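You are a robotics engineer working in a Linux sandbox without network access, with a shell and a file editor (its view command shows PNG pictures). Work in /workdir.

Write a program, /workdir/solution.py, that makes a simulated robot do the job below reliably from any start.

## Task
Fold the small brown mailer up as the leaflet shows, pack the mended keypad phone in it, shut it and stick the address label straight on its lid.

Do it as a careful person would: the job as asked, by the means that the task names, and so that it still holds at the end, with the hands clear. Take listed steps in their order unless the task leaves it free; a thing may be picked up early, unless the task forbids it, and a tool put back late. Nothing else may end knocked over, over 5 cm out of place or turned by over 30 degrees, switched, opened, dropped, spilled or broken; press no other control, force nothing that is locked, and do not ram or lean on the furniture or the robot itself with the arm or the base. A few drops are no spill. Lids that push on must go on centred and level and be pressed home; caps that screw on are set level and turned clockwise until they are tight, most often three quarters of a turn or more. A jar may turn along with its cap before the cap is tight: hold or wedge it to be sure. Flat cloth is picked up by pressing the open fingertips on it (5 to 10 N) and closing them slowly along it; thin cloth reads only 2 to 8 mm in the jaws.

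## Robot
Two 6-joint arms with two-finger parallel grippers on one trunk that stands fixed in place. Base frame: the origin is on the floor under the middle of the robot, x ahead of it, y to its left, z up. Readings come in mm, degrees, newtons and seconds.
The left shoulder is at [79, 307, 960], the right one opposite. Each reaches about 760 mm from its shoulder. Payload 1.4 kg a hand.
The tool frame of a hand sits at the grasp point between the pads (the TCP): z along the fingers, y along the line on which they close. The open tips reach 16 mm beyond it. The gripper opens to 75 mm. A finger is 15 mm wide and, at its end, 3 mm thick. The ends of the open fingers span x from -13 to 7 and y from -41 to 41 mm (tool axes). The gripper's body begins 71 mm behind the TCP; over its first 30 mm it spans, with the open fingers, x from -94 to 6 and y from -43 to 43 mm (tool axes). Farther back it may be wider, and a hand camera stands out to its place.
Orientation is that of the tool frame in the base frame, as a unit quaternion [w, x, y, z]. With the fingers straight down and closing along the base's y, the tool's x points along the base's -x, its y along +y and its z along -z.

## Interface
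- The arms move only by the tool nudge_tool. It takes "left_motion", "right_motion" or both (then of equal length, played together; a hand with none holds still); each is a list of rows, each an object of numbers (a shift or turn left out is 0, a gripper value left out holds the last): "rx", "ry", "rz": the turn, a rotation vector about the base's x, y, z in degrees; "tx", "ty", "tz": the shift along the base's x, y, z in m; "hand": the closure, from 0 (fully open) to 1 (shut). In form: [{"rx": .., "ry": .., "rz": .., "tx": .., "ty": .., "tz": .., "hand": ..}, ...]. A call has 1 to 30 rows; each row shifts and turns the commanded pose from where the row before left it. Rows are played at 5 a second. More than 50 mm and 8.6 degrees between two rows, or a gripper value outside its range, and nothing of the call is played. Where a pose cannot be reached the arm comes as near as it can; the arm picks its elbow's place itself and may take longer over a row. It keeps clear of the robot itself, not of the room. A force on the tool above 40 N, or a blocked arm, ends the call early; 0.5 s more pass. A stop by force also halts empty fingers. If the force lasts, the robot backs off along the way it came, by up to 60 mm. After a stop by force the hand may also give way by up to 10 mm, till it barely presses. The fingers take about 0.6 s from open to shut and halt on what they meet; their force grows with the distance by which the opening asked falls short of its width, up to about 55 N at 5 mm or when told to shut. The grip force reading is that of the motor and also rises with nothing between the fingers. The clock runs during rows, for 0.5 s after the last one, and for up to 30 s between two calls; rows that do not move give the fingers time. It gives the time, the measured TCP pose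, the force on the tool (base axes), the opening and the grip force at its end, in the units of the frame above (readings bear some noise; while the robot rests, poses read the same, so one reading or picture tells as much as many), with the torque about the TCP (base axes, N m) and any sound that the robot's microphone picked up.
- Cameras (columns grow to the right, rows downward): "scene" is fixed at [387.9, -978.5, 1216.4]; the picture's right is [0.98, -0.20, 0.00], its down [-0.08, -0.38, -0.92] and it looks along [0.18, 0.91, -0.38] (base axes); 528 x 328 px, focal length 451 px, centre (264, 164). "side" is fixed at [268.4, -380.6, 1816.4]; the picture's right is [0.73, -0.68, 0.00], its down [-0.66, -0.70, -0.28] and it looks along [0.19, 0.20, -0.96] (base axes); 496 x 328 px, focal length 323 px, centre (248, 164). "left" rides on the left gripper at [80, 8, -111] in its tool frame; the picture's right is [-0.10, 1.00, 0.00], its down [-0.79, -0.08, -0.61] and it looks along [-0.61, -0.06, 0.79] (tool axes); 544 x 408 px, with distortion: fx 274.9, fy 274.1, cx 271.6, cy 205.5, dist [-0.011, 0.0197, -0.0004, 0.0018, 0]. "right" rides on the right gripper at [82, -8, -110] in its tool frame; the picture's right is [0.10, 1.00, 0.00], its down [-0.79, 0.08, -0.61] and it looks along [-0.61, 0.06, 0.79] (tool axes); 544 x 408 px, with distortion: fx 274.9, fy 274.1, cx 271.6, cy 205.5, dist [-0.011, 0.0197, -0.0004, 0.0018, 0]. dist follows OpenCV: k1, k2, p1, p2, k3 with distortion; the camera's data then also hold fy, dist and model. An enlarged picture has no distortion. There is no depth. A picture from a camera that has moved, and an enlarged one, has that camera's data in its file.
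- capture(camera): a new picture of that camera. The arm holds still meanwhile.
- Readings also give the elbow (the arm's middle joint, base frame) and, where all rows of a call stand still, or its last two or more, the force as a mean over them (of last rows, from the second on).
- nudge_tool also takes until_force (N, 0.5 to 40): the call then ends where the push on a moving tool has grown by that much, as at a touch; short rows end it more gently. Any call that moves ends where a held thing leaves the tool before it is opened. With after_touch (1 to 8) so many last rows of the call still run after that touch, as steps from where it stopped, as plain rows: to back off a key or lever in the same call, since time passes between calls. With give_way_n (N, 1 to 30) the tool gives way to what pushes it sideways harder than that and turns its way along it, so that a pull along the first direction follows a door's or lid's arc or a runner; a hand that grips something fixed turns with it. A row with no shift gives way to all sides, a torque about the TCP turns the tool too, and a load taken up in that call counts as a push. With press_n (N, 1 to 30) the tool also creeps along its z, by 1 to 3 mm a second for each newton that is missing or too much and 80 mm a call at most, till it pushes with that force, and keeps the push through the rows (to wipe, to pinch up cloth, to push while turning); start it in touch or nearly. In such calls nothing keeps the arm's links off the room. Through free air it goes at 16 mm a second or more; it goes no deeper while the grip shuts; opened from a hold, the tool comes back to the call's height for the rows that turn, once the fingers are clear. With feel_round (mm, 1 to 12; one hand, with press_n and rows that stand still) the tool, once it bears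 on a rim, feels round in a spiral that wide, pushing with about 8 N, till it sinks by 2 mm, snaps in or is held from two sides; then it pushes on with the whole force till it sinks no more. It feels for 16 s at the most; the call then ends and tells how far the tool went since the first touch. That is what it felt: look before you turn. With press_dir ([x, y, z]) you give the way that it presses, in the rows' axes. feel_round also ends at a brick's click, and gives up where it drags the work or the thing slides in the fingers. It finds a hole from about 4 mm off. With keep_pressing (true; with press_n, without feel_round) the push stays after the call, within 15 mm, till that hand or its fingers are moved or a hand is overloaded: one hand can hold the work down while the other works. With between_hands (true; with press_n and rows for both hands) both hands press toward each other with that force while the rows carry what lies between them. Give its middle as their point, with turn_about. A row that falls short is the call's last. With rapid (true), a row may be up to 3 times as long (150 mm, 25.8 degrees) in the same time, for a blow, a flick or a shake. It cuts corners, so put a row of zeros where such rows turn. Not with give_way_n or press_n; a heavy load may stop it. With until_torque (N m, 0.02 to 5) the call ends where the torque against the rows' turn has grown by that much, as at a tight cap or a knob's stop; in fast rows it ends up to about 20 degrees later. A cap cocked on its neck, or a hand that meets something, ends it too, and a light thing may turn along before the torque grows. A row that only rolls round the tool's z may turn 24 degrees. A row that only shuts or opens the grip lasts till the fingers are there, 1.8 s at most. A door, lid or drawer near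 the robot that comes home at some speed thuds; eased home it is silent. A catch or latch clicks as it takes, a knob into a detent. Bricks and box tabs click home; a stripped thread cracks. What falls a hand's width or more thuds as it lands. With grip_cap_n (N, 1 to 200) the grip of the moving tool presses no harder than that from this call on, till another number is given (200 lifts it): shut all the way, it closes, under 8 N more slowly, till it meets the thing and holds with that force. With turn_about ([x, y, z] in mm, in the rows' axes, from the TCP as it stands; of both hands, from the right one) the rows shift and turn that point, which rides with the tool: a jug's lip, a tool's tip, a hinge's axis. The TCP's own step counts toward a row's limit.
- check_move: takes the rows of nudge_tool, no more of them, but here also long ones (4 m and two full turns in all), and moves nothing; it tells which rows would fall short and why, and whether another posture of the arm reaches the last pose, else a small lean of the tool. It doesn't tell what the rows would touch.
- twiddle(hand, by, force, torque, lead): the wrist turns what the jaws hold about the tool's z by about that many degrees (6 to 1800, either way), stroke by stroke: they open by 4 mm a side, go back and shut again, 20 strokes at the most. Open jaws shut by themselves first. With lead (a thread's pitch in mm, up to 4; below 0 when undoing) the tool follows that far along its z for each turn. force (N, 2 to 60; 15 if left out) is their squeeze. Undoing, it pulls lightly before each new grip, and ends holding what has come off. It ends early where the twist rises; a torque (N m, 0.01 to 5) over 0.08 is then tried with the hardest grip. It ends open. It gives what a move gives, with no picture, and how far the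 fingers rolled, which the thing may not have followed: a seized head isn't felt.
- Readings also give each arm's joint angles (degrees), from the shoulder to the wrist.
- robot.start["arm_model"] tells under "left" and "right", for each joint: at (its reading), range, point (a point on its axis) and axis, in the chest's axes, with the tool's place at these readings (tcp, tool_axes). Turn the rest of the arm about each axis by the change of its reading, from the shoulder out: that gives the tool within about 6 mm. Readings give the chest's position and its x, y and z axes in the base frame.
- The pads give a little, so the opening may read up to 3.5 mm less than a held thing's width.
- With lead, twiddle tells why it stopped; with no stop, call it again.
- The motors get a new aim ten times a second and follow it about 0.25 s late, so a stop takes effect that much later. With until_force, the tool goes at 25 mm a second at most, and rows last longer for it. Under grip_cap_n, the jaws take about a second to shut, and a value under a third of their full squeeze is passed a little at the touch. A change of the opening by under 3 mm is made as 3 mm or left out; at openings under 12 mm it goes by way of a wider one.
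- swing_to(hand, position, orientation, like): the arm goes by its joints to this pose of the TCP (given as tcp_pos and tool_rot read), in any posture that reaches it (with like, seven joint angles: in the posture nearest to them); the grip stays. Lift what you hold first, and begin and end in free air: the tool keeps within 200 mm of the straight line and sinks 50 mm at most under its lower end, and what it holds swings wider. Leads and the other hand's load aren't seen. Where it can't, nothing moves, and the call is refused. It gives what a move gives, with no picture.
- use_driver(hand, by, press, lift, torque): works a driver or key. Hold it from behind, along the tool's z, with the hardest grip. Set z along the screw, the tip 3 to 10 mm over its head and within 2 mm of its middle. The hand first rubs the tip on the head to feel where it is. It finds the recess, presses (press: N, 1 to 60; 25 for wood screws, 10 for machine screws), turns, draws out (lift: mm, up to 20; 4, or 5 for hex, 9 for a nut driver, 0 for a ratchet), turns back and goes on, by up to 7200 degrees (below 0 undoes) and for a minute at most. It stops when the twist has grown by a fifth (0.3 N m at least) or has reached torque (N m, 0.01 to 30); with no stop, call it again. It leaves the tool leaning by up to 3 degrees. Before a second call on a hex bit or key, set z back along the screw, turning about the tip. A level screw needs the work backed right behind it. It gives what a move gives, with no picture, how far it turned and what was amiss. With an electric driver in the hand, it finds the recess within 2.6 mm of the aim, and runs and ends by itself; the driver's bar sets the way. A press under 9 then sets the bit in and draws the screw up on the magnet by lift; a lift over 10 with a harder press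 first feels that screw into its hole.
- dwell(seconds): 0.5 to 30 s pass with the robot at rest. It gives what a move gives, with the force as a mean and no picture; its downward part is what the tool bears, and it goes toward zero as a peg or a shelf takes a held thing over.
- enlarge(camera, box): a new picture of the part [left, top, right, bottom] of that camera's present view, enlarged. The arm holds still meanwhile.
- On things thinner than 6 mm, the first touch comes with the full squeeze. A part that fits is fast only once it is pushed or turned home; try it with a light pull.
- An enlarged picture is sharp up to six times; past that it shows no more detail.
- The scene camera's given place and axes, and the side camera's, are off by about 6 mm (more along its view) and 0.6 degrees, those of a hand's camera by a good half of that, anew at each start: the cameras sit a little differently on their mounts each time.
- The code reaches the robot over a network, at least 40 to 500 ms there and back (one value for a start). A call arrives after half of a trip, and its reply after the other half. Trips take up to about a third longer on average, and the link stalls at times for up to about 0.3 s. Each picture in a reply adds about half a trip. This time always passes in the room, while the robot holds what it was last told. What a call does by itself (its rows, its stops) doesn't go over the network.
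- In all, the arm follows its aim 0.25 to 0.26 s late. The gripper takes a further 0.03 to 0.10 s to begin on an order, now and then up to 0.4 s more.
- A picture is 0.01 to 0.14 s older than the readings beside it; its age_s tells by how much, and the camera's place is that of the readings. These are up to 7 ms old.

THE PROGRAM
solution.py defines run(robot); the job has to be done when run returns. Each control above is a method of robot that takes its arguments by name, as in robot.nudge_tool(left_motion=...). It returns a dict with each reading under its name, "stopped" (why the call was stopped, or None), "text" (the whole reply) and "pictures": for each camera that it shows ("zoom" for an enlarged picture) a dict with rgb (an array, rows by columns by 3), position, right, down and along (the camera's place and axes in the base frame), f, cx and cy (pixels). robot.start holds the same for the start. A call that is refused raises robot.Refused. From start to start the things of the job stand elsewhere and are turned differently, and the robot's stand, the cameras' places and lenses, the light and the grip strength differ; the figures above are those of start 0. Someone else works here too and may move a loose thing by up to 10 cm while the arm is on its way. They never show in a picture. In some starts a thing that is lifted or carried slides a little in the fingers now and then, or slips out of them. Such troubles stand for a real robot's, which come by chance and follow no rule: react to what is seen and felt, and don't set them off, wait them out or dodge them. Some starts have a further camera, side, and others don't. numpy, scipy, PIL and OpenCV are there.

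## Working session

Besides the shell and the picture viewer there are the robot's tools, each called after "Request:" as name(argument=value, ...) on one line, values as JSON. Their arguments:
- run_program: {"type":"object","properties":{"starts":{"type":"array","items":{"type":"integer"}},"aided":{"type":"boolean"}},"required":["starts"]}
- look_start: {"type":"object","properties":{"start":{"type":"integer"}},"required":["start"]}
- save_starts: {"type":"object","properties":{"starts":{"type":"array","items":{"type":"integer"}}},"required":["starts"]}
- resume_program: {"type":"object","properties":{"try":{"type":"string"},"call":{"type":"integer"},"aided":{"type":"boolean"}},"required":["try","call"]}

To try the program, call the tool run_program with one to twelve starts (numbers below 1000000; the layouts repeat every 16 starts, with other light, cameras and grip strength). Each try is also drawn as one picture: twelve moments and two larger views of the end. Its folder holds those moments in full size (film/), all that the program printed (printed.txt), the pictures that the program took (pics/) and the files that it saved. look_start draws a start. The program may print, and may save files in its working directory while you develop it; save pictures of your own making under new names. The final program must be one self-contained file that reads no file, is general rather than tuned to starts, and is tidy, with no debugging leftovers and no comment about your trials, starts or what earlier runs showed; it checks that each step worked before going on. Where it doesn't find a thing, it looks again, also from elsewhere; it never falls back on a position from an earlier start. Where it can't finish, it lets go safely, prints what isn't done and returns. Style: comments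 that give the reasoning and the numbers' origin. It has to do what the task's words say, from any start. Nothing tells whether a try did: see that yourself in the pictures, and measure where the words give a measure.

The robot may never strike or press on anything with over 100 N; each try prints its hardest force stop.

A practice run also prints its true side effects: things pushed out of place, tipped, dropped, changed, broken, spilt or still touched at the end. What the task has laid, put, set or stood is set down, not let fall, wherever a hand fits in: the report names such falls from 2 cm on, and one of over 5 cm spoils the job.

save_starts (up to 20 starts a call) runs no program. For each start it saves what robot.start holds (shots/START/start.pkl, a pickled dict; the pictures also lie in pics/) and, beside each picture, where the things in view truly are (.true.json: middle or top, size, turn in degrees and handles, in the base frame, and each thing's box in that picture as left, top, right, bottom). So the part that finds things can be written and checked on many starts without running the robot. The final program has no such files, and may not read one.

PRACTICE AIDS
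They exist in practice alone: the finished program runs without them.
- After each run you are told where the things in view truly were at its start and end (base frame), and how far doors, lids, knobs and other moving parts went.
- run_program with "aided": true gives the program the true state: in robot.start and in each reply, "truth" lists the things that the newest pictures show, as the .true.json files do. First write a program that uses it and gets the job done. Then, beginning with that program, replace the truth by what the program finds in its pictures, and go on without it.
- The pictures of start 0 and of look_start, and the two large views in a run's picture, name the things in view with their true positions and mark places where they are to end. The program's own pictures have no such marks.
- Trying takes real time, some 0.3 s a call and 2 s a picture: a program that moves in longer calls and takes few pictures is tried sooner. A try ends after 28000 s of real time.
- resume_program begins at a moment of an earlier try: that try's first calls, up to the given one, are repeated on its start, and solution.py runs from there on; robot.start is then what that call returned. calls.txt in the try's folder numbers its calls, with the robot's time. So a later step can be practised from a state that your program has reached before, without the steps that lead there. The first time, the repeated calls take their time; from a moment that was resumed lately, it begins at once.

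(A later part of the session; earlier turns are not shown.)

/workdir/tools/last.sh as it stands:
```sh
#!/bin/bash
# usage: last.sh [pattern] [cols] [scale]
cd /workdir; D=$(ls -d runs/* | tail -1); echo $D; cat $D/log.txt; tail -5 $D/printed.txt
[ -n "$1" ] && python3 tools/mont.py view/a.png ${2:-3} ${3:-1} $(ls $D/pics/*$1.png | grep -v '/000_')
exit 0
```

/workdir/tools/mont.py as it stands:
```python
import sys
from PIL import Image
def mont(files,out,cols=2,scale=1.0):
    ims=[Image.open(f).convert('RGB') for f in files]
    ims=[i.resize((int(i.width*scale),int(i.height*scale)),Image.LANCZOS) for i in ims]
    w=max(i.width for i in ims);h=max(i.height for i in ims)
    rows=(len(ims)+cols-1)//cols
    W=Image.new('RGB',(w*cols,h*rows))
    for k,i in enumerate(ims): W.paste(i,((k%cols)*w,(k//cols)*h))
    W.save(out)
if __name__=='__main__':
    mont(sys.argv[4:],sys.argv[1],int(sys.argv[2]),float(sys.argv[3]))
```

```bash
cd /workdir && wc -l dev/*.py && cat dev/job.py
```

```text
   58 dev/base.py
   43 dev/blank.py
   37 dev/card.py
    7 dev/ex.py
   69 dev/geo.py
  434 dev/job.py
   82 dev/plan.py
  198 dev/rig.py
   94 dev/steps.py
 1022 total
from plan import *
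SPIN=lambda v:(v+150)%360-150
class Job(World):
    def __init__(s,g,M,A=None,boxes=None):
        World.__init__(s,M); s.g=g; s.A=dict(A or {}); s.boxes.update(boxes or {}); s.dry=g.robot is None
    def ck(s,name):
        if not s.dry: save(s.g,name,M=s.M,A=s.A,boxes=s.boxes)
    def look(s,tag='',P=(0,0,20),half=0,cams=('side',),guess={}):
        g=s.g
        if s.dry: s.A.update(guess); return
        if half: zoom(g,'scene',app(s.M,P),half)
        A=angles(g,tag,cams); s.A.update(guess); s.A.update({k:v for k,v in A.items()})
        try: s.M=true_mailer(g.mtruth)
        except Exception: pass
    def tip(s,h,pt=TIP): return app(inv(s.M)@s.g.arms[h].pose(),pt)
    def mate(s,a): return s.g.arms[HANDS[a.name=='left']]
    def travel(s,a,T,w=None,**kw):
        w0=75*(1-a.grip); w=w0 if w is None else w; o=s.mate(a); other=cloud(o,[o.goal],75*(1-o.grip)); B=rot(Z,-90)
        def vec(T):
            e=Rot.from_matrix(B.T@T[:3,:3]@FRONT.T).as_euler('XYZ',degrees=True)[[1,0,2]]*[a.side*-1,1,-a.side]; e[2]=SPIN(e[2]); return np.r_[app(T,TIP),e]
        u,v=vec(a.goal),vec(T); routes=[]
        for top in (0,800,850,900,960):
            for out in (0,80,160):
                for near in (0,90):
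                    p,q=u.copy(),v.copy(); p[2]=max(p[2],top); q[2]=max(q[2],top); m=(p+q)/2+[-near,a.side*out,0,0,0,0]; routes.append([u,p,m,q,v])
        routes=np.array(routes); t=np.linspace(0,1,7)[1:,None]
        X=(routes[:,:-1,None]*(1-t)+routes[:,1:,None]*t).reshape(len(routes),-1,6)
        build=lambda X:poses(B@hand_rot(-a.side,X[...,3:]),X[...,:3],TIP)
        ws=np.r_[[w0]*6,np.linspace(w0,w,12),[w]*6]
        V=s.room(a,build(X),ws,[s.A],other=other); L=np.linalg.norm(np.diff(routes[...,:3],axis=1),axis=-1).sum(1)
        k=np.argmax(np.minimum(V,8)-L/100)
        if V[k]<0: log('  !! travel',a.name,s.room(a,build(X[k:k+1]),ws,[s.A],other=other,why=True)); assert V[k]>-25
        path=[]; gr=[]; W=[w0,w0,(w+w0)/2,w,w]
        for i,(p,q) in enumerate(zip(routes[k],routes[k][1:])):
            n=int(np.ceil(max(np.linalg.norm((q-p)[:3])/35,np.abs(q-p)[3:].sum()/8)))
            if n: path+=list(build(np.linspace(p,q,n+1)[1:])); gr+=list(np.linspace(W[i],W[i+1],n+1)[1:])
        if path: s.g.play({a.name:path},grip={a.name:gr[:-1]+[w]},**kw)
    def run(s,a,Ts,step=8,turn=5,w=None,force=None,**kw):
        T=a.goal; path=[]; gr=[]; w0=75*(1-a.grip); w=np.broadcast_to(w0 if w is None else w,len(Ts)); F=[]
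        for k,T1 in enumerate(Ts):
            seg=line(T,T1,step,turn); path+=seg; gr+=list(np.linspace(w0,w[k],len(seg)+1)[1:]); T=T1; w0=w[k]
        return s.g.play({a.name:path},grip={a.name:gr},force={} if force is None else {a.name:force},**{'free':False,**kw})
    def park(s,a):
        s.travel(a,poses(rot(Z,-90)@hand_rot(-a.side,[10,0,20]),[340,s.M[1,3]+a.side*290,930],TIP))
    def arm(s,side): return s.g.arms[HANDS[side>0]]
    def plan_hold(s,a,like,span,states,other,w=40):
        """like: X to the hand's side, Y, tilt, azimuth; both fingertips level"""
        def make(x):
            R=Rot.from_euler('ZX',np.c_[x[:,3]*-a.side,x[:,2]],degrees=True).as_matrix()@FRONT; p=np.c_[x[:,0]*-a.side,x[:,1],0*x[:,0]]; return poses(R,p,TIP)[:,None]
        T,x=s.best(a,make,like,span,w,states,other=other,tag='hold'); return T[0]
    def hold(s,a,T,N=16,high=0,w=40):
        up=lambda d:shift(T,Z*d*.75-T[:3,2]*d*.25)
        s.travel(a,shift(up(50),Z*(15+high)),w,grip_cap_n=20,rest=0); s.run(a,[shift(T,Z*(10+high))],step=15,rest=0,free=True)
        for n in range(3):
            path=line(a.goal,shift(T,Z),5); k=len(path); path+=path[-1:]*3
            r=s.g.play({a.name:path},force={a.name:[-Z*N*max(0,i+2-k)/4 for i in range(k+3)]},free=False,rest=0)
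            if not r['stopped']: break
            N*=.8
        log('  hold',s.tip(a.name),'want',app(inv(s.M)@T,TIP),a.force,a.felt())
    def unhold(s,a):
        T=a.goal; s.run(a,[shift(T,Z*10),shift(T,Z*50-T[:3,2]*15)],step=15,rest=0)
    def plan_push(s,a,keys,like,span,out,touch,tag):
        """keys: (point, angles, share of the way, opening)"""
        P=np.array([k[0] for k in keys],float); t=np.array([k[2] for k in keys],float)[:,None]; w=np.array([k[3] for k in keys],float); states=[{**s.A,**k[1]} for k in keys]
        sg=np.sign(hand_rot(-a.side,like[:3])[:,1]@out); F=TIP+w[:,None]*[0,sg/2,0]
        make=lambda x:poses(hand_rot(-a.side,x[:,None,:3]*(1-t)+x[:,None,3:]*t),np.broadcast_to(P,(len(x),)+P.shape),F)
        T,x=s.best(a,make,like,span,w,states,touch,tag=tag); return T,w,F,states
    def spot(s,name,x,y,off,A): return app(frames({**s.A,**A})[name],[x,y,-3-off])
    def report(s,a,T,F): log('  at',s.tip(a.name,F),'want',app(inv(s.M)@T,F),a.force)
    def pinch(s,a,edge,out,r,b,squeeze=22,press=22,tilt=29,slide=10,inward=4,see=0,n=7):
        g=s.g; h=a.name; out=np.array([*out,0.]); E0=pose(np.stack([np.cross(-out,Z),-out,Z],1),[*edge,0]); E=s.M@E0
        flip=np.sign(E0[:3,0]@[a.side*-1,-1,0]); inner=lambda w:np.array([0,-flip*w/2,16]); tip=lambda pt:app(inv(E)@a.pose(),pt)
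        def rots(t,lean): return Rot.from_euler('XY',np.stack(np.broadcast_arrays(-t,lean),-1).reshape(-1,2),degrees=True).as_matrix()@tool([0,0,-1],x=[flip,0,0])
        e0=r*(1-np.cos(b*RAD)); y0=e0+71
        make=lambda x:E0@poses(rots(np.array([-2.5,tilt,tilt/2]),x).reshape(len(x),3,3,3),np.broadcast_to([[0,y0,0],[0,y0-12,0],[0,y0-12,50.]],(len(x),3,3)),inner(np.array(75)))
        lean=s.best(a,make,[0],[30],75,[s.A]*3,touch=('front','Lin','Rin','Ltop','Rtop'),tag='pinch',pull=8)[1][0]; RR=lambda t:rots(t,lean)[0]
        def show(tag):
            w=a.width; log(' ',tag,'inner',tip(inner(w)),'outer',tip(inner(-w)),'w',w,a.force,g.last[h+'_grip_force'])
        F=lambda n,share=1,f=0:[*(E[:3,1]*f-Z*n),*inner(68*share)]
        s.travel(a,E@at(RR(-2.5),[0,y0,50],inner(75)),75,grip_cap_n=200,rest=0)
        g.move({h:E@at(RR(-2.5),[0,y0,8],inner(75))},step=12)
        g.move({h:E@at(RR(-2.5),[0,y0,0],inner(75))},step=4,free=False,force={h:F(6,.3)})
        g.play({h:[a.goal]*3},grip={h:0},free=False,force={h:F(8,.4)},grip_cap_n=6); show('closed')
        w0=a.width if not s.dry else 68; y=tip(inner(-w0))[1] if not s.dry else e0; d=r*np.sin(b*RAD)+1.5
        path=[]; ws=[]; c=y+r*np.cos(b*RAD); yi0=y+w0
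        for k in range(n+1):
            t=-2.5+(tilt+2.5)*k/n; yi=yi0-slide*k/n; th=np.radians(np.arange(b,100)); ey,ez=c-r*np.cos(th),r*np.sin(th)-1.5
            j=np.argmin(np.abs((ey-yi)*np.sin(t*RAD)+ez*np.cos(t*RAD)-d)); w=(yi-ey[j])*np.cos(t*RAD)+ez[j]*np.sin(t*RAD)
            path.append(E@at(RR(t),[0,yi,0],inner(w))); ws.append(w-3)
        g.play({h:[path[0]]+path},grip={h:ws[:1]+ws},free=False,force={h:[F(press,.8)]+[F(press,1,inward)]*len(path)},grip_cap_n=squeeze); log('  aim',int(th[j]/RAD),np.round(ws)); show('tilt')
        s.look('pinched',(*edge,10),see)
        p=np.array([0,yi,0.]); w=ws[-1]
        if not s.dry: w=a.width; p=tip(inner(w)); p[2]=0
        g.play({h:[E@at(RR(t),p+[0,0,z],inner(v)) for v,z,t in ((w,2,tilt),(75,8,tilt))]},grip={h:[w,75]},free=False,rest=0)
        g.move({h:E@at(RR(tilt/2),p+[0,0,50],inner(75))},grip={h:75},step=20)
    def carry_phone(s,P0,P1):
        a=s.g.left; R=hand_rot(-1,[0,0,0]); 
        def grasp(P,flip): return P@pose(rot(Z,flip)@DOWN,[0,0,19])
        flip=max((0,180),key=lambda f:min(ik_many(a,grasp(P,f))[1] for P in (P0,P1))); G0,G1=grasp(P0,flip),grasp(P1,flip)
        s.travel(a,shift(G0,Z*70),75,grip_cap_n=200); s.run(a,[G0],step=12,free=True); s.run(a,[G0]*4,w=0,grip_cap_n=20); log('phone width',a.width)
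        s.run(a,[shift(G0,Z*70),shift(G1,Z*70),shift(G1,Z*8)],step=20); s.run(a,[G1],step=3); s.run(a,[G1]*2,w=75); s.run(a,[shift(G1,Z*70)],step=20)
        s.boxes['phone']=(pose(P1[:3,:3],P1[:3,3]+Z*8),np.array([56,24,9]))
    def drag2(s,goal,pts=((-115,10),(115,10)),N=4):
        g=s.g; M0=s.M; Rw={h:rot(Z,-90)@hand_rot(-g.arms[h].side,[15,0,20]) for h in HANDS}; p=dict(zip(HANDS,pts))
        W=lambda m,z:{h:at(Rw[h],app(m,[*p[h],z])) for h in HANDS}
        for h in HANDS: s.travel(g.arms[h],W(M0,50)[h],0,grip_cap_n=20,rest=0)
        g.move(W(M0,8),step=15,rest=0); g.move(W(M0,0),step=4,free=False,force={h:[0,0,-N] for h in HANDS})
        n=int(max(2,max(np.linalg.norm(W(goal,0)[h][:3,3]-W(M0,0)[h][:3,3]) for h in HANDS)/8)); t0={h:g.arms[h].tip() for h in HANDS}
        ms=[M0]+interp(M0,goal,n); F={}
        for h in HANDS:
            d=np.diff([app(m,[*p[h],0]) for m in ms],axis=0); F[h]=d/np.linalg.norm(d,axis=1)[:,None]*0.7*N+[0,0,-N]
        g.play({h:[W(m,0)[h] for m in ms[1:]] for h in HANDS},free=False,force=F)
        for h in HANDS: log('  drag',h,g.arms[h].tip()-t0[h],'want',app(goal,[*p[h],0])-app(M0,[*p[h],0]),g.arms[h].force)
        s.M=goal
        g.move({h:shift(g.arms[h].pose(),[0,0,10]) for h in HANDS},free=False,rest=0); g.move(W(goal,60),free=False)
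    def wall_key(s,name,first,X,r):
        sy=1 if name=='back' else -1
        def key(th,off=3,X=X):
            A={name:th}
            if th>135: A.update({S+name[0]+'ear':-3*(th-135) for S in 'LR'})
            return s.spot(name,X,sy*(54+r),off,A),A,min(1,(th-first)/(110-first)),0,np.array([0,-sy*np.sin(th*RAD),np.cos(th*RAD)])
        return key
    def raise_back(s,top):
        a=s.g.left; o=s.g.right; first=36; key=s.wall_key('back',first,-68,55); f=s.A['front']; M0=s.M
        p=key(first)[0]; tipped={'tilt':f-13,'front':f-13,'back':-3}; last=key(80,16)
        along,entry,leave,other,st=s.plan_sweep(a,key,np.r_[np.linspace(first,120,6),135,top],[(p+[-85,0,0],tipped,0,0),(p,tipped,0,0)],[last,(key(80,40,-150)[0]+[0,0,45],*last[1:])],[62,-15,0,50,0,0],[14,20,25,20,25,30],('back','lid','Lbear','Lwing'),'back')
        other=cloud(a,[s.M@along(u)[0] for u in (first,70,100,130,140)],0)
        S=s.plan_hold(o,[25,-84,10,10,40],[0,0,20,20,60],[{}],other); high=shift(S,Z*(30*np.tan(f*RAD)+22))
        H1=s.plan_hold(o,[-30,16,30,10,60],[20,6,15,15,60],st[2:5],other); H2=s.plan_hold(o,[-40,-28,30,25,80],[15,4,15,12,60],st[2:8],other)
        s.travel(a,s.M@entry[0],0,grip_cap_n=20)
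        s.travel(o,high,0,grip_cap_n=20,rest=0); s.run(o,[shift(S,Z*2)],step=6,force=[0,0,-3],rest=0); s.run(o,[shift(S,Z)],force=[0,0,-12]); s.look('seesaw'); s.M=M0
        s.run(a,s.M@entry[1:],step=14,force=[0,0,1.5]); s.run(o,[high],step=5); s.look('propped',(0,60,50),80); s.A['back']=first
        s.hold(o,s.M@inv(M0)@H1,20,15); s.look('held')
        N=s.follow(a,along,first,70,17,.0,3,tol=6); s.look('broken')
        s.run(a,[s.M@along(u)[0] for u in (55,38)],step=10,rest=0); s.A['back']=38; s.unhold(o); s.hold(o,s.M@inv(M0)@H2,18); s.look('held')
        N=s.follow(a,along,38,130,16,.035,.5); s.look('130'); s.ck('back130'); n=along(130)[3]
        steep=lambda u:(*along(u)[:3],np.array([0,-.26,-.966]))
        N/=n@steep(130)[3]; s.g.play({a.name:[a.goal]*3},force={a.name:s.M[:3,:3]@steep(130)[3]*N},free=False,rest=0); s.look('steep')
        T=o.goal; s.run(o,[shift(T,Z*6),shift(T,Z*10-T[:3,2]*50),shift(T,Z*10-T[:3,2]*130)],step=15,rest=0); M1=s.M; s.look('unheld',(0,60,50),80); s.M=M1
        s.follow(a,steep,130,top,11,.12,N); s.look('top',(0,60,50),80); s.M=M1
        s.g.call('dwell',seconds=8); s.look('dwelt'); s.M=M1
        s.run(a,[s.M@along(u)[0] for u in (140,120,100,85)]+list(s.M@leave),step=10); s.look('rest',guess={'back':90,'lid':0,'Lwing':0,'Lbear':-30,'Rbear':-30})
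    def deep_front(s,top,side=1):
        a=s.arm(side); o=s.mate(a); b=s.A['front']; key=s.wall_key('front',b,side*58,38); k=key(b,5); last=key(80,14); ears=('front','Rfear','Lfear')
        along,entry,leave,other,st=s.plan_sweep(a,key,np.linspace(b,top,8),[(k[0]+[side*10,-32,35],*k[1:]),(k[0]+[0,-24,-2],*k[1:]),k],[last,(last[0]+[side*20,-10,45],*last[1:])],[40,35,0,40,0,0],[20,20,40,20,20,40],ears,'front')
        H=s.plan_hold(o,[-20,18,25,60],[25,8,20,60],st,other)
        s.travel(a,s.M@entry[0],0,grip_cap_n=20,rest=0); s.hold(o,H); s.run(a,s.M@entry[1:],step=8)
        N=s.follow(a,along,b,top,15,.045,.5,most=8,tol=3); s.g.call('dwell',seconds=8); s.look('top',(0,-40,30),60)
        s.run(a,[s.M@along(u)[0] for u in (120,100,80)]+list(s.M@leave),step=10); s.look('rest',guess={'front':82}); s.unhold(o)
    def grab_front(s,a,other=None):
        f=s.A['front']; F=frames(s.A)['front']; X=-a.side*38
        make=lambda x:F@poses(rot([1,0,0],90)@hand_rot(-a.side,np.c_[x[:,0],0*x[:,0],0*x[:,0]+90]),np.broadcast_to([[X,-78,-1.5]],(len(x),3)),TIP)[:,None]
        T=s.best(a,make,[20],[20],30,[s.A],('front',),other,'grab')[0][0]
        s.travel(a,shift(T,-T[:3,2]*50),30,grip_cap_n=15,rest=0); s.run(a,[T],step=12,free=True); s.g.play({a.name:[T]*8},grip={a.name:0},free=False); log('  grab',a.width,s.g.last[a.name+'_grip_force'],s.tip(a.name))
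        return inv(s.M)@T
    def edge_path(s,name,x,y,A,d,tilt,out):
        """tip point such that the pad meets the panel's edge d from the tip"""
        return s.spot(name,x,y,0,A)-d*(np.array(out)*np.sin(tilt*RAD)+Z*np.cos(tilt*RAD))
    def drive(s,a,Ts,pt,dirs,N,w=None,step=6,tol=2,n=3,f0=0):
        """push through Ts with the load N along dirs fed forward, then make up what the tip still lacks"""
        T=a.goal; path=[]; gr=[]; F=[]; w0=75*(1-a.grip); w=np.broadcast_to(w0 if w is None else w,len(Ts)); N=np.broadcast_to(N,len(Ts)); f0=s.M[:3,:3]@dirs[0]*f0
        for k,T1 in enumerate(Ts):
            seg=line(T,T1,step,5); f=s.M[:3,:3]@dirs[k]*N[k]; path+=seg; gr+=list(np.linspace(w0,w[k],len(seg)+1)[1:]); F+=[[*x,*pt] for x in np.linspace(f0,f,len(seg)+1)[1:]]; T=T1; w0=w[k]; f0=f
        s.g.play({a.name:path},grip={a.name:gr},force={a.name:F},free=False); u=s.M[:3,:3]@dirs[-1]; more=0; es=[]
        for _ in range(n+1):
            e=(app(T,pt)-app(a.pose(),pt))@u; es.append(e)
            if e<tol or s.dry or len(es)>n: break
            more+=min(e,12); s.g.play({a.name:[shift(T,u*more)]},force={a.name:F[-1]},free=False)
        log('  drive short',np.array(es),'err',s.M[:3,:3].T@(app(a.pose(),pt)-app(T,pt)),a.force,'holder',s.mate(a).tip(),s.mate(a).force)
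    def follow(s,a,key,u0,u1,du,slope,N=0,most=18,tol=2.5,tag=''):
        """key(u): pose in the mailer frame, pushing point, opening, direction of the push"""
        us=np.linspace(u0-du,u1+du,80); P=np.array([app(k[0],k[1]) for k in map(key,us)]); u=now=u0; R=s.M[:3,:3]; seen=[]; tries=0
        while tries<5:
            prev,N0=u,N
            if u-now<du*.7: u=min(u1,u+du); N=min(most,N+slope*(u-prev))
            tries=0 if u>prev else tries+1
            m=max(3,int((u-prev)/9)+2); K=[key(v) for v in np.linspace(prev,u,m)[1:]]; Ns=np.linspace(N0,N,m)[1:]
            s.g.play({a.name:[s.M@k[0] for k in K]},grip={a.name:[k[2] for k in K]},force={a.name:[[*(R@k[3]*n),*k[1]] for k,n in zip(K,Ns)]},free=False,rest=0)
            T,pt,w,n=K[-1]; tip=s.tip(a.name,pt); now=u if s.dry else us[np.argmin(np.linalg.norm(P-tip,axis=1))]; e=0 if s.dry else (app(T,pt)-tip)@n
< truncated lines 190-283 >
...=3); s.look('scooped',(side*150,0,20),30)
        s.run(a,[P(3)],w=24,force=s.M[:3,:3]@along(3)[3]*1.5,rest=0); s.run(a,[P(4)],w=0,step=3,rest=4,grip_cap_n=30); log('  clamp',a.width); s.look('clamped',(side*150,0,20),30)
        s.follow(a,along,4,7,.75,.3,3,most=9,tol=3); s.g.call('dwell',seconds=3); s.look('lifted',(side*120,0,40),40)
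        s.run(a,[P(6),P(5.4)],step=8,rest=0); s.g.play({a.name:[a.goal]*2},grip={a.name:45},free=False,rest=0); s.run(a,[shift(a.goal,-a.goal[:3,2]*45)],step=14)
        s.look('rest',(side*120,0,40),40,guess={S+'out':42,S+'in':30})
    def side(s,side,Y=-4,watch=(),rails=False,held=False):
        a=s.arm(side); o=s.mate(a); S='R' if side>0 else 'L'; b=[s.A[S+n] for n in ('out','top','in')]; X=np.array([side,0,0.])
        # out, top, in, r, stand-off, lean, outer finger's X
        K=np.array([[*b,18,14,42,44],[*b,18,2,42,44],[78,b[1]+8,b[2]+6,15,2,44,50],[95,max(b[1]+8,16),max(b[2]+6,42),14,1,44,52],[97,42,48,15,1,42,48],
                    [90,55,55,17,1,45,98],[88,66,70,17,0,46,96.5],[89,72,85,20,0,26,95.5],[90,70,104,24,0,0,94.5]],float)
        def state(k):
            A={S+'out':k[0],S+'top':k[1],S+'in':k[2]}; return A,s.spot(S+'in',side*(148+k[3]),Y,k[4],A)
        W=[k[6] if k[6]<80 else (k[6]-side*state(k)[1][0])/np.cos(k[5]*RAD) for k in K]; K=np.c_[K,W]
        def key(u,x=(0,0,0)):
            k=[np.interp(u,np.arange(len(K)),c) for c in K.T]; A,p=state(k); w=k[7]; pt=TIP+[0,side*w/2,0]; f=np.interp(u,[1,4],[1,0])
            return at(rot([0,1,0],side*k[5])@rot([1,0,0],x[0]*f+x[2]*(1-f))@rot(Z,side*x[1]*f)@FRONT,p,pt),pt,w,A
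        us=np.arange(len(K)); states=[{**s.A,**key(u)[3]} for u in us]
        T,x=s.best(a,lambda x:np.array([[key(u,v)[0] for u in us] for v in x]),[5,0,10],[20,20,15],K[:,7],states,(S+'in',S+'top',S+'out',S+'fear',S+'bear'),tag='side')
        along=lambda u:key(u,x)[:3]; out=s.M[:3,:3]@X; C=(side*90,0,25)
        if not held: s.hold(o,s.plan_hold(o,[20,-4,25,60],[25,10,25,60],[s.A],cloud(a,T[:7],K[:7,7]),30),w=30)
        s.travel(a,shift(T[0],out*15+Z*20),W[0],grip_cap_n=20,rest=0); s.run(a,T[:1],step=10,free=True); s.report(a,T[0],along(0)[1])
        F=s.guide(a,along,[0,1,1.5,2,3,3.5,4,5,5.5,6],-X*.5,most=8,watch=watch); s.A.update(key(6)[3]); s.ck('half'); s.unhold(o)
        if rails: s.look('unheld'); s.press_ears(o,s.plan_ears(o,cloud(a,[s.M@along(u)[0] for u in (6,7,8)],30)),24)
        else: s.park(o)
        s.look('before',C,20); K2=[along(u) for u in np.linspace(6,8,9)[1:]]
        s.g.play({a.name:[s.M@k[0] for k in K2]},grip={a.name:[max(k[2],14) for k in K2]},force={a.name:-Z*4},free=False); s.look('upright',C,20)
        s.latch(a,side,C)
        if rails: s.unhold(o); s.park(o)
    def latch(s,a,side,C,tilt=30,deep=20):
        R=s.M[:3,:3]; R0=rot([1,0,0],tilt)@FRONT; play=lambda Ts,F,**kw:s.g.play({a.name:Ts},force={a.name:F},free=False,**kw)
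        p=s.tip(a.name); N=3
        for n in range(5):
            play([s.M@at(R0,[p[0],p[1],deep])]*(1+3*(n==0)),-Z*N,grip={a.name:0},grip_cap_n=7); z=s.tip(a.name)[2]; log('  down',N,z,a.width)
            if z<deep+4: break
            N+=min(3,.3*(z-deep))
        s.look('light',C,25); play([a.pose()]*4,-Z*8,grip_cap_n=50); log(a.width,s.tip(a.name)); s.look('firm',C,25); s.ck('firm')
        T0=a.pose(); d=(46.5-s.tip(a.name)[2])/np.cos(tilt*RAD); axis=R@[0,-side,0]; pivot=app(T0,[0,-side*4.5,16-d])
        def roll(lam):
            w=9*np.cos(lam*RAD)+(d+9*np.sin(lam*RAD))*np.tan(lam*RAD); return at(rot(axis,lam)@T0[:3,:3],pivot,[0,-side*w/2,16-d])
        tq=0; lam=0
        for want in (4,8,12,16,20,22):
            tq=max(tq,600); r=play([roll((lam+want)/2),roll(want)],[0,0,-16,*TIP,*(axis*tq)],grip_cap_n=35); lam=want
            got=diff(a.pose(),T0)[3:]@axis/RAD; log(want,got,int(tq),a.width,pd(diff(a.pose(),a.goal)),s.g.last[a.name+'_grip_force']); s.look('roll %d'%want,C,20)
            if 'click' in r.get('text',''): break
            tq=np.clip(tq+(want-got)*150,0,2400)
        s.g.play({a.name:[roll(lam*f) for f in (.6,.3,0)]},grip={a.name:[30,40,50]},free=False,rest=2); s.look('opened',C,20); s.ck('opened')
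    def slide(s,a,goal):
        side=-a.side; G=at(rot([1,0,0],10)@FRONT,[side*90,-4,26]); T=s.M@G
        if np.linalg.norm(a.tip()-app(T,TIP))>25: s.travel(a,shift(T,Z*50),50,grip_cap_n=20,rest=0)
        s.run(a,[T],step=10); s.g.play({a.name:[T]*6},grip={a.name:0},free=False,grip_cap_n=20); log('  gripped',a.width)
        n=int(max(np.linalg.norm((goal@G)[:3,3]-T[:3,3])/15,np.linalg.norm(diff(goal,s.M)[3:])/RAD/4,2))
        s.g.play({a.name:[m@G for m in interp(s.M,goal,n)]},force={a.name:-Z},free=False); s.M=goal
        s.g.play({a.name:[a.goal]*3},grip={a.name:50},free=False); s.run(a,[shift(a.goal,Z*55)],step=14); s.look('slid')
    def plan_ears(s,a,other):
        side=-a.side; S='R' if side>0 else 'L'; A0=dict(s.A); pt=np.array([-26.,0,-8.4])
        def key(f,up=0):
            A={**A0,**{n:A0[n]+(92-A0[n])*f for n in ('front','back')}}; F=frames(A)
            p,q=[app(F[S+n],[side*127,sy*(54+37.4),-1.5]) for n,sy in (('fear',-1),('bear',1))]
            return (p+q)/2+Z*up,q[1]-p[1]-4,A
        K=[key(0,45),key(0,10)]+[key(f) for f in (0,.33,.66,1)]; w=np.array([k[1] for k in K]); P=np.array([k[0] for k in K])
        make=lambda x:poses(hand_rot(side,x)[:,None],np.broadcast_to(P,(len(x),)+P.shape),pt)
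        T,x=s.best(a,make,[42,0,-90],[10,5,15],w,[k[2] for k in K],(S+'fear',S+'bear'),other,'ears')
        return inv(s.M)@T,w,pt
    def press_ears(s,a,plan,N=14):
        T,w,pt=plan; T=s.M@T; side=-a.side
        s.travel(a,T[0],w[0],grip_cap_n=20); s.run(a,T[1:2],step=10,free=True); s.report(a,T[1],pt); s.look('over',(side*95,0,30),30)
        s.g.play({a.name:list(T[2:])+[T[-1]]*2},grip={a.name:list(w[2:])},force={a.name:[[0,0,-N*f,*pt] for f in (0,.15,.3,.5,.8,1)]},free=False); s.report(a,T[-1],pt); s.look('ears pressed',(side*95,0,30),30)
    def plan_wing(s,side,to,other=None):
        a=s.arm(side); S='R' if side>0 else 'L'; n=S+'wing'; b=s.A.get(n,0)
        def key(u,x,back=0):
            F=frames({**s.A,n:u})[n]; z=np.array([-side*np.sin(x[0]*RAD),-np.cos(x[0]*RAD),0]); return F@at(tool(z,x=[side,0,0]),np.array([side*x[2],x[1],-1.5])-z*back)
        us=np.linspace(b,to,6); rest=.58*to if to>b else 0; K=[(b,50),(b,20)]+[(u,0) for u in us]+[(rest,25),(rest,50)]; w=[30,30]+[3]*6+[30,30]
        T,x=s.best(a,lambda x:np.array([[key(u,v,k) for u,k in K] for v in x]),[42,172,106],[8,4,2],np.array(w),[{**s.A,n:u} for u,k in K],(n,),other,n)
        return (lambda u,k=0:key(u,x,k)),b,rest,cloud(a,T,np.array(w))
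    def wing(s,side,to,plan):
        a=s.arm(side); key,b,rest,_=plan; n='RL'[side<0]+'wing'; C=(side*90,50,100)
        s.travel(a,s.M@key(b,50),30,grip_cap_n=20,rest=0); s.run(a,[s.M@key(b)],step=12,free=True); s.g.play({a.name:[a.goal]*5},grip={a.name:0},free=False); log('  clamp',a.width); s.look('clamped',C,40)
        s.run(a,[s.M@key(u) for u in np.linspace(b,to,int(abs(to-b)/7)+2)[1:]],turn=8); s.g.call('dwell',seconds=3); s.look('twisted',C,40)
        s.run(a,[s.M@key(u) for u in np.linspace(to,rest,int(abs(to-rest)/7)+2)[1:]],turn=8,rest=0); s.g.play({a.name:[a.goal]*2},grip={a.name:30},free=False,rest=0); s.run(a,[s.M@key(rest,50)],step=14)
        s.look('rest',guess={n:rest})
    def unbend(s,side,to=-35):
        a=s.arm(side); o=s.mate(a); n='RL'[side<0]+'wing'; b=s.A[n]
        def key(u,off=4):
            A={n:-u}; return s.spot(n,side*113,168,-3-off,A),A,0,0,-frames({**s.A,**A})[n][:3,2]
        k0=key(-b,16); k1=key(-10,14)
        along,entry,leave,_,_=s.plan_sweep(a,key,np.linspace(-b,-to,5),[(k0[0]+Z*50,*k0[1:]),k0],[k1,(k1[0]+Z*50,*k1[1:])],[15,15,30,0,0,0],[15,15,60,0,0,0],(n,),n)
        s.travel(a,s.M@entry[0],0,grip_cap_n=20,rest=0); s.run(a,s.M@entry[1:],step=12,free=True)
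        s.follow(a,along,-b-5,-to,25,.02,.5,most=5,tol=3); s.g.call('dwell',seconds=4); s.look(n,(side*90,50,100),60)
        s.run(a,[s.M@along(u)[0] for u in (10,)]+list(s.M@leave),step=12); s.look('rest',guess={n:0})
    def exact(s,a,pt=TIP,tol=1.3,n=4):
        es=[]
        for _ in range(n+1):
            e=np.linalg.norm(s.g.err(a.name,pt)); es.append(e)
            if e<tol or s.dry or len(es)>n: break
            d=a.qg-SLACK*a.dir-a.q; a.bias+=np.where(d*a.dir>0,d,0)*.9
            s.g.play({a.name:[a.goal]},free=False,rest=0)
        log('  exact',np.array(es))
    def crease_top(s,side,Y=-4,r=8):
        a=s.arm(side); o=s.mate(a); S='R' if side>0 else 'L'; b=[s.A[S+n] for n in ('out','top','in')]; X=np.array([side,0,0.]); C=(side*90,0,40)
        # out, top, in, stand-off, force
        K=np.array([[*b,14,0],[*b,5,0],[65,b[1]+3,b[2]+2,1,1],[90,b[1]+8,b[2]+5,1,3],[90,25,35,1,7],[90,50,33,1,9],[90,75,30,1,11],[90,92,28,1,13]],float)
        def key(u,x):
            k=[np.interp(u,np.arange(len(K)),c) for c in K.T]; A={S+'out':k[0],S+'top':k[1],S+'in':k[2]}; th=np.radians(min(k[0]+k[1]+k[2]/2,155))
            return at(rot([0,1,0],side*42)@rot([1,0,0],x[0])@rot(Z,side*x[1])@FRONT,s.spot(S+'in',side*(148+r),Y,k[3],A)),A,k[4]*np.array([-side*np.sin(th),0,np.cos(th)])
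        us=np.arange(len(K)); T,x=s.best(a,lambda x:np.array([[key(u,v)[0] for u in us] for v in x]),[5,0],[20,10],0,[{**s.A,**key(u,(0,0))[1]} for u in us],(S+'in',S+'top',S+'out'),tag='top')
        out=s.M[:3,:3]@X; R=s.M[:3,:3]; M=s.M
        s.travel(a,shift(T[0],out*15+Z*20),0,grip_cap_n=20,rest=0); s.run(a,T[:2],step=10,free=True); s.exact(a); s.report(a,T[1],TIP)
        hold=o.push
        for u in range(2,8):
            ks=[key(v,x) for v in (u-.5,u)]
            s.g.play({a.name:[M@k[0] for k in ks],o.name:[o.goal]},force={a.name:[R@k[2] for k in ks],o.name:[hold-R@k[2]*[.6,.6,0] for k in ks]},free=False); s.report(a,T[u],TIP); s.look('u %d'%u,C,25); s.M=M
        s.g.call('dwell',seconds=4)
        s.g.play({a.name:[M@key(u,x)[0] for u in (5,4,3,2.5,2,1.5,0)],o.name:[o.goal]},force={o.name:hold},free=False); s.run(a,[shift(a.goal,out*15+Z*25)],step=14); s.look('rest',C,40,guess={S+'out':50,S+'top':50,S+'in':22})
    def pack(s,P0):
        a=s.g.left; grasp=lambda P,flip:P@pose(rot(Z,flip)@DOWN,[0,0,19]); P1=s.M@pose(None,[0,-8,0])
        G0,G1=[grasp(P,max((0,180),key=lambda f:ik_many(a,grasp(P,f))[1])) for P in (P0,P1)]; s.boxes.pop('phone',0)
        s.travel(a,shift(G0,Z*70),75,grip_cap_n=200); s.run(a,[G0],step=12,free=True); s.run(a,[G0]*4,w=0,grip_cap_n=20); log('phone width',a.width)
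        s.run(a,[shift(G0,Z*75)],step=20); s.travel(a,shift(G1,Z*75)); log(s.room(a,np.array([[shift(G1,Z*z) for z in (75,40,0)]]),48,[s.A],why=True))
        s.run(a,[shift(G1,Z*8)],step=14); s.run(a,[G1],step=3); s.look('set',(0,0,40),70); s.run(a,[G1]*2,w=66); s.run(a,[shift(G1,Z*70)],step=20)
    def plan_clamp(s,a,states,other):
        side=-a.side
        make=lambda x:poses(hand_rot(side,np.c_[x[:,0],0*x[:,0],0*x[:,0]+90])[:,None],np.c_[side*x[:,1],0*x[:,0]-54,0*x[:,0]+28][:,None],TIP)
        return s.best(a,make,[45,45],[15,20],12,states,('Rfear','Lfear','front'),other,'clamp')[0][0]
    def clamp(s,a,T):
        s.travel(a,shift(T,Z*45),36,grip_cap_n=20,rest=0); s.run(a,[T],step=12,free=True); s.g.play({a.name:[T]*6},grip={a.name:0},force={a.name:-Z*4},free=False); log('  clamp',a.width,s.tip(a.name))
    def twist_tuck(s,a,to=100,lid=-24):
        side=-a.side; b=s.A.get('tuck',0); l0=s.A.get('lid',0)
        def key(u,x,back=0):
            A={**s.A,'tuck':u,'lid':np.interp(u,[b,to-35,to],[l0,l0,lid])}; z=np.array([-side*np.sin(x[0]*RAD),-np.cos(x[0]*RAD),0]); return frames(A)['tuck']@at(tool(z,x=[side,0,0]),np.array([side*x[1],222,-1.5])-z*back),A
        us=np.linspace(b,to,8); rest=.58*to; K=[(b,55),(b,20)]+[(u,0) for u in us]+[(rest,25),(rest,55)]; w=[44,44]+[3]*8+[36,36]
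        T,x=s.best(a,lambda x:np.array([[key(u,v,k)[0] for u,k in K] for v in x]),[30,0],[15,25],np.array(w),[key(u,(0,0))[1] for u,k in K],('tuck',),None,'tuck')
        P=lambda u,k=0:s.M@key(u,x,k)[0]; C=(0,40,130)
        s.travel(a,P(b,55),44,grip_cap_n=20,rest=0); s.run(a,[P(b)],step=12,free=True); s.g.play({a.name:[a.goal]*8},grip={a.name:0},free=False); log('  clamp',a.width); s.look('clamped',C,60)
        s.run(a,[P(u) for u in np.linspace(b,to,15)[1:]],turn=8,force=-Z*2); s.g.call('dwell',seconds=5); s.look('twisted',C,60)
        s.run(a,[P(u) for u in np.linspace(to,rest,7)[1:]],turn=8,rest=0); s.g.play({a.name:[a.goal]*2},grip={a.name:36},free=False,rest=0); s.run(a,[P(rest,55)],step=14)
        s.look('rest',C,60,guess={'tuck':rest})
    def unclamp(s,a):
        s.g.play({a.name:[a.pose()]*2},grip={a.name:40},free=False,rest=0); s.run(a,[shift(a.goal,Z*45)],step=14,rest=0)
    def shove(s,a,goal):
        G=inv(s.M)@a.goal; n=int(max(np.linalg.norm((goal@G)[:3,3]-a.goal[:3,3])/15,np.linalg.norm(diff(goal,s.M)[3:])/RAD/4,2))
        s.g.play({a.name:[m@G for m in interp(s.M,goal,n)]},force={a.name:-Z*2},free=False); s.M=goal; s.look('shoved')
    def plan_rail(s,a,other,pt=(-20.,0,-2.6),X=88,w=30,lean=44):
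        side=-a.side; S='RL'[side<0]; pt=np.array(pt)
        make=lambda x:poses(hand_rot(side,np.c_[x[:,0],x[:,1],x[:,2]])[:,None],np.c_[0*x[:,0]+side*X,x[:,3],0*x[:,0]+49.5][:,None],pt)
        return s.best(a,make,[lean,0,-90,-12],[4,0,20*(w<40),8],w,[s.A],(S+'out',S+'in',S+'top',S+'fear',S+'bear','front'),other,'rail')[0][0],pt,w
    def rail(s,a,plan,N=8):
        T,pt,w=plan; s.travel(a,shift(T,Z*35),w,grip_cap_n=20,rest=0); s.run(a,[shift(T,Z*8)],step=12,free=True); s.exact(a,pt,2,2)
        s.g.play({a.name:[T]*4},force={a.name:[[0,0,-N*f,*pt] for f in (.2,.5,.8,1)]},free=False); s.report(a,T,pt)
    def shut(s,a,X=25):
        o=s.mate(a); X=X*a.side; l0,b=s.A.get('lid',0),s.A['tuck']
        # lid, tuck, stand-off, force
        K=np.array([[l0,b,30,0],[l0,b,8,0],[l0,b+8,2,1],[l0+5,88,2,3],[15,112,2,4],[30,115,2,4],[45,115,2,4],[58,115,2,4],[68,112,2,4],[76,106,2,4],[76,100,20,0]],float)
        def key(u,x):
            k=[np.interp(u,np.arange(len(K)),c) for c in K.T]; A={'lid':k[0],'tuck':k[1]}; p=s.spot('tuck',X,207+20,k[2],A); d=np.array([X,54,46.5])-p
            return at(hand_rot(-a.side,[x[0],x[1],90]),p),A,k[3]*d/np.linalg.norm(d)
        us=np.arange(len(K)); T,x=s.best(a,lambda x:np.array([[key(u,v)[0] for u in us] for v in x]),[25,42],[10,8],0,[{**s.A,**key(u,(0,0))[1]} for u in us],('tuck','lid','front'),tag='shut')
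        R=s.M[:3,:3]; M=s.M; C=(0,0,80); pass
        s.travel(a,T[0],0,grip_cap_n=20,rest=0); s.run(a,T[1:2],step=10,free=True); s.exact(a,TIP,2,2)
        for u in range(2,10):
            ks=[key(v,x) for v in (u-.67,u-.33,u)]
            s.g.play({a.name:[M@k[0] for k in ks]},force={a.name:[R@k[2] for k in ks]},free=False); s.report(a,T[u],TIP); s.look('u %d'%u,C,70); s.M=M; s.ck('u%d'%u)
        s.run(a,T[-1:],step=6); s.look('let go',C,70,guess={'lid':76,'tuck':100}); s.ck('tucked')
```

Request:
resume_program(try="057_start10", call=637, aided=true)

```text
start 10: the program ran to its end; ended at 992 s after 50 calls; force stops 0; side effects: post box right roll is still touched; picture: runs/059_start10/film.png
truly, at the start (base frame, mm): small brown mailer middle [401.0, 29.0, 741.0], turned -82.0 degrees; mended keypad phone middle [525.0, 246.0, 748.0], turned -43.0 degrees; small brown mailer inside top [405.0, 29.0, 743.0], turned -82.0 degrees; address label middle [524.0, -251.0, 815.0], turned -97.0 degrees; small brown mailer left inner wall middle [376.0, 199.0, 741.0], turned to 0.0 degrees (shut 90.0, open 0.0); small brown mailer left wall top middle [380.0, 172.0, 741.0], turned to 0.0 degrees (shut 90.0, open 0.0); label feeder middle [562.0, -256.0, 777.0], turned -97.0 degrees; small brown mailer left front ear middle [309.0, 130.0, 741.0], turned to -0.0 degrees (shut 90.0, open 0.0); small brown mailer left outer wall middle [384.0, 145.0, 741.0], turned to 0.0 degrees (shut 90.0, open 0.0); small brown mailer right inner wall middle [425.0, -141.0, 741.0], turned to 0.0 degrees (shut 90.0, open 0.0); small brown mailer right front ear middle [341.0, -94.0, 741.0], turned to -0.0 degrees (shut 90.0, open 0.0); small brown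 mailer right wall top middle [421.0, -115.0, 741.0], turned to 0.0 degrees (shut 90.0, open 0.0); small brown mailer left back ear middle [461.0, 151.0, 741.0], turned to 0.0 degrees (shut 90.0, open 0.0)
truly, at the end (base frame, mm): small brown mailer middle [416.0, 5.0, 741.0], turned -90.0 degrees; mended keypad phone middle [422.0, -8.0, 751.0], turned -95.0 degrees; small brown mailer inside top [420.0, 5.0, 743.0], turned -90.0 degrees; address label middle [524.0, -251.0, 815.0], turned -97.0 degrees; small brown mailer right wall top middle [416.0, -85.0, 790.0], turned to 77.0 degrees (shut 90.0, open 0.0); small brown mailer right inner wall middle [416.0, -81.0, 767.0], turned to 101.9 degrees (shut 90.0, open 0.0); small brown mailer right outer wall middle [416.0, -88.0, 766.0], turned to 90.5 degrees (shut 90.0, open 0.0); small brown mailer front wall middle [362.0, 5.0, 765.0], turned to 90.4 degrees (shut 90.0, open 0.0); small brown mailer right lid wing middle [448.0, -80.0, 842.0], turned to 81.6 degrees (shut 90.0, open 0.0); small brown mailer right back ear middle [446.0, -85.0, 764.0], turned to 90.0 degrees (shut 90.0, open 0.0); small brown mailer lid middle [465.0, 5.0, 842.0], turned to 3.6 degrees (shut 90.0, open 0.0); small brown mailer back wall middle [470.0, 5.0, 766.0], turned to 90.9 degrees (shut 90.0, open 0.0); small brown mailer left wall top middle [416.0, 95.0, 790.0], turned to 77.4 degrees (shut 90.0, open 0.0); small brown mailer left inner wall middle [416.0, 91.0, 767.0], turned to 101.5 degrees (shut 90.0, open 0.0); small brown mailer left outer wall middle [416.0, 98.0, 766.0], turned to 89.6 degrees (shut 90.0, open 0.0); small brown mailer tuck flap middle [443.0, 5.0, 903.0], turned to 58.4 degrees (shut 90.0,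 open 0.0)
truly, parts that move: small brown mailer left inner wall turns from 90 (shut) to 0 (open) degrees: 0 at the start, 0 to 101.5 on the way, 101.5 at the end; small brown mailer left wall top turns from 90 (shut) to 0 (open) degrees: 0 at the start, 0 to 77.4 on the way, 77.4 at the end; small brown mailer left front ear turns from 90 (shut) to 0 (open) degrees: -0 at the start, -0 to 89.5 on the way, 89.5 at the end; small brown mailer left outer wall turns from 90 (shut) to 0 (open) degrees: 0 at the start, 0 to 89.6 on the way, 89.6 at the end; small brown mailer right inner wall turns from 90 (shut) to 0 (open) degrees: 0 at the start, 0 to 101.9 on the way, 101.9 at the end; small brown mailer right front ear turns from 90 (shut) to 0 (open) degrees: -0 at the start, -0 to -0 on the way, -0 at the end; small brown mailer right wall top turns from 90 (shut) to 0 (open) degrees: 0 at the start, 0 to 77 on the way, 77 at the end; small brown mailer left back ear turns from 90 (shut) to 0 (open) degrees: 0 at the start, 0 to 89.5 on the way, 89.5 at the end
```

```bash
cd /workdir && tools/last.sh zoom 4 0.65 | grep -v plan | sed 's/ | seen.*//' | cut -c1-330
```

```text
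runs/059_start10
  exact [2.6 2.7 4.2]
  at [ 88.5 -16.   53.5] want [ 90.  -12.   49.5] [-4.3 -1.8 17.4]
   [rail #644] ([411.0, 3.0, 741.0], -88.0, 0) Lfear=89 Lin=101 Ltop=77 Rbear=90 Rin=101 Rout=90 Rtop=77 Rwing=81 back=89 front=90
  clamp 2.4
   [clamped #649] ([411.0, 3.0, 742.0], -88.0, 0) Lbear=89 Ltop=77 Lwing=81 Rbear=90 Rin=101 Rout=90 Rtop=77 Rwing=81 back=89 front=90
   [twisted #653] ([413.0, 4.0, 742.0], -89.0, 0) Lbear=89 Ltop=77 Lwing=81 Rbear=90 Rin=101 Rout=90 Rtop=77 Rwing=81 back=85 front=90 lid=-16 tuck=96
   [rest #658] ([416.0, 5.0, 741.0], -90.0, 0) Lin=101 Ltop=77 Lwing=81 Rbear=89 Rin=101 Rout=90 Rtop=77 Rwing=81 back=89 front=90 lid=-4 tuck=55
== checkpoint tuck call 658 t 970.8
  exact [1.8]
  at [ 23.1  49.1 165.3] want [ 25.   48.9 164.7] [ 4.5 -3.3  0.4]
   [u 2 #663] ([416.0, 5.0, 741.0], -90.0, 0) Lin=101 Ltop=77 Lwing=81 Rbear=90 Rin=101 Rout=90 Rtop=77 Rwing=81 back=89 front=90 lid=-3 tuck=57
== checkpoint u2 call 663 t 977.0
  at [ 23.2  40.1 161.5] want [ 25.   35.  155.7] [ 4.1 -2.8  2.2]
   [u 3 #666] ([416.0, 5.0, 741.0], -90.0, 0) Lin=101 Ltop=77 Lwing=81 Rbear=90 Rin=101 Rout=90 Rtop=77 Rwing=81 back=90 front=90 tuck=61
== checkpoint u3 call 666 t 978.7
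  at [ 23.7  20.5 154.9] want [ 25.   11.2 139.4] [ 3.1 -2.8  4.9]
   [u 4 #669] ([416.0, 5.0, 741.0], -90.0, 0) Lin=101 Ltop=77 Lwing=81 Rbear=90 Rin=101 Rout=90 Rtop=77 Rwing=81 back=90 front=90 lid=9 tuck=73
== checkpoint u4 call 669 t 980.7
  at [ 23.6   6.  146.9] want [ 25.  -10.7 124.2] [ 3.3 -2.6  4.7]
   [u 5 #672] ([416.0, 5.0, 741.0], -90.0, 0) Lin=101 Ltop=77 Lwing=81 Rbear=90 Rin=101 Rout=90 Rtop=77 Rwing=81 back=91 front=90 lid=16 tuck=84
== checkpoint u5 call 672 t 982.4
  at [ 24.6   2.1 146.2] want [ 25.  -28.5 104.6] [1.5 1.  7.5]
   [u 6 #675] ([416.0, 5.0, 741.0], -90.0, 0) Lin=101 Ltop=77 Lwing=81 Rbear=90 Rin=101 Rout=90 Rtop=77 Rwing=81 back=91 front=90 lid=17 tuck=85
== checkpoint u6 call 675 t 984.2
  at [ 24.2   3.  142.1] want [ 25.  -39.5  84.4] [ 0.8  3.  10.7]
   [u 7 #678] ([416.0, 5.0, 741.0], -90.0, 0) Lin=101 Ltop=77 Lwing=81 Rbear=90 Rin=101 Rout=90 Rtop=77 Rwing=81 back=91 front=90 lid=17 tuck=98
== checkpoint u7 call 678 t 985.9
  at [ 18.3 -29.8  77.7] want [ 25.  -45.7  67.6] [0.9 0.7 0.9]
   [u 8 #681] ([416.0, 5.0, 741.0], -90.0, 0) Lfear=89 Ltop=77 Lwing=81 Rbear=90 Rin=101 Rout=90 Rtop=77 Rwing=81 back=91 front=90 lid=3 tuck=58
== checkpoint u8 call 681 t 987.7
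  at [ 21.3 -33.9  65.2] want [ 25.  -49.7  53.6] [1.1 0.2 2.8]
   [u 9 #684] ([416.0, 5.0, 741.0], -90.0, 0) Lfear=89 Lin=101 Ltop=77 Rbear=90 Rin=101 Rout=90 Rtop=77 Rwing=81 back=91 front=90 lid=3 tuck=58
== checkpoint u9 call 684 t 989.4
   [let go #687] ([416.0, 5.0, 741.0], -90.0, 0) Lfear=89 Lin=101 Ltop=77 Rbear=90 Rin=101 Rout=90 Rtop=77 Rwing=81 back=90 front=90 lid=3 tuck=58
== checkpoint tucked call 687 t 991.4
```

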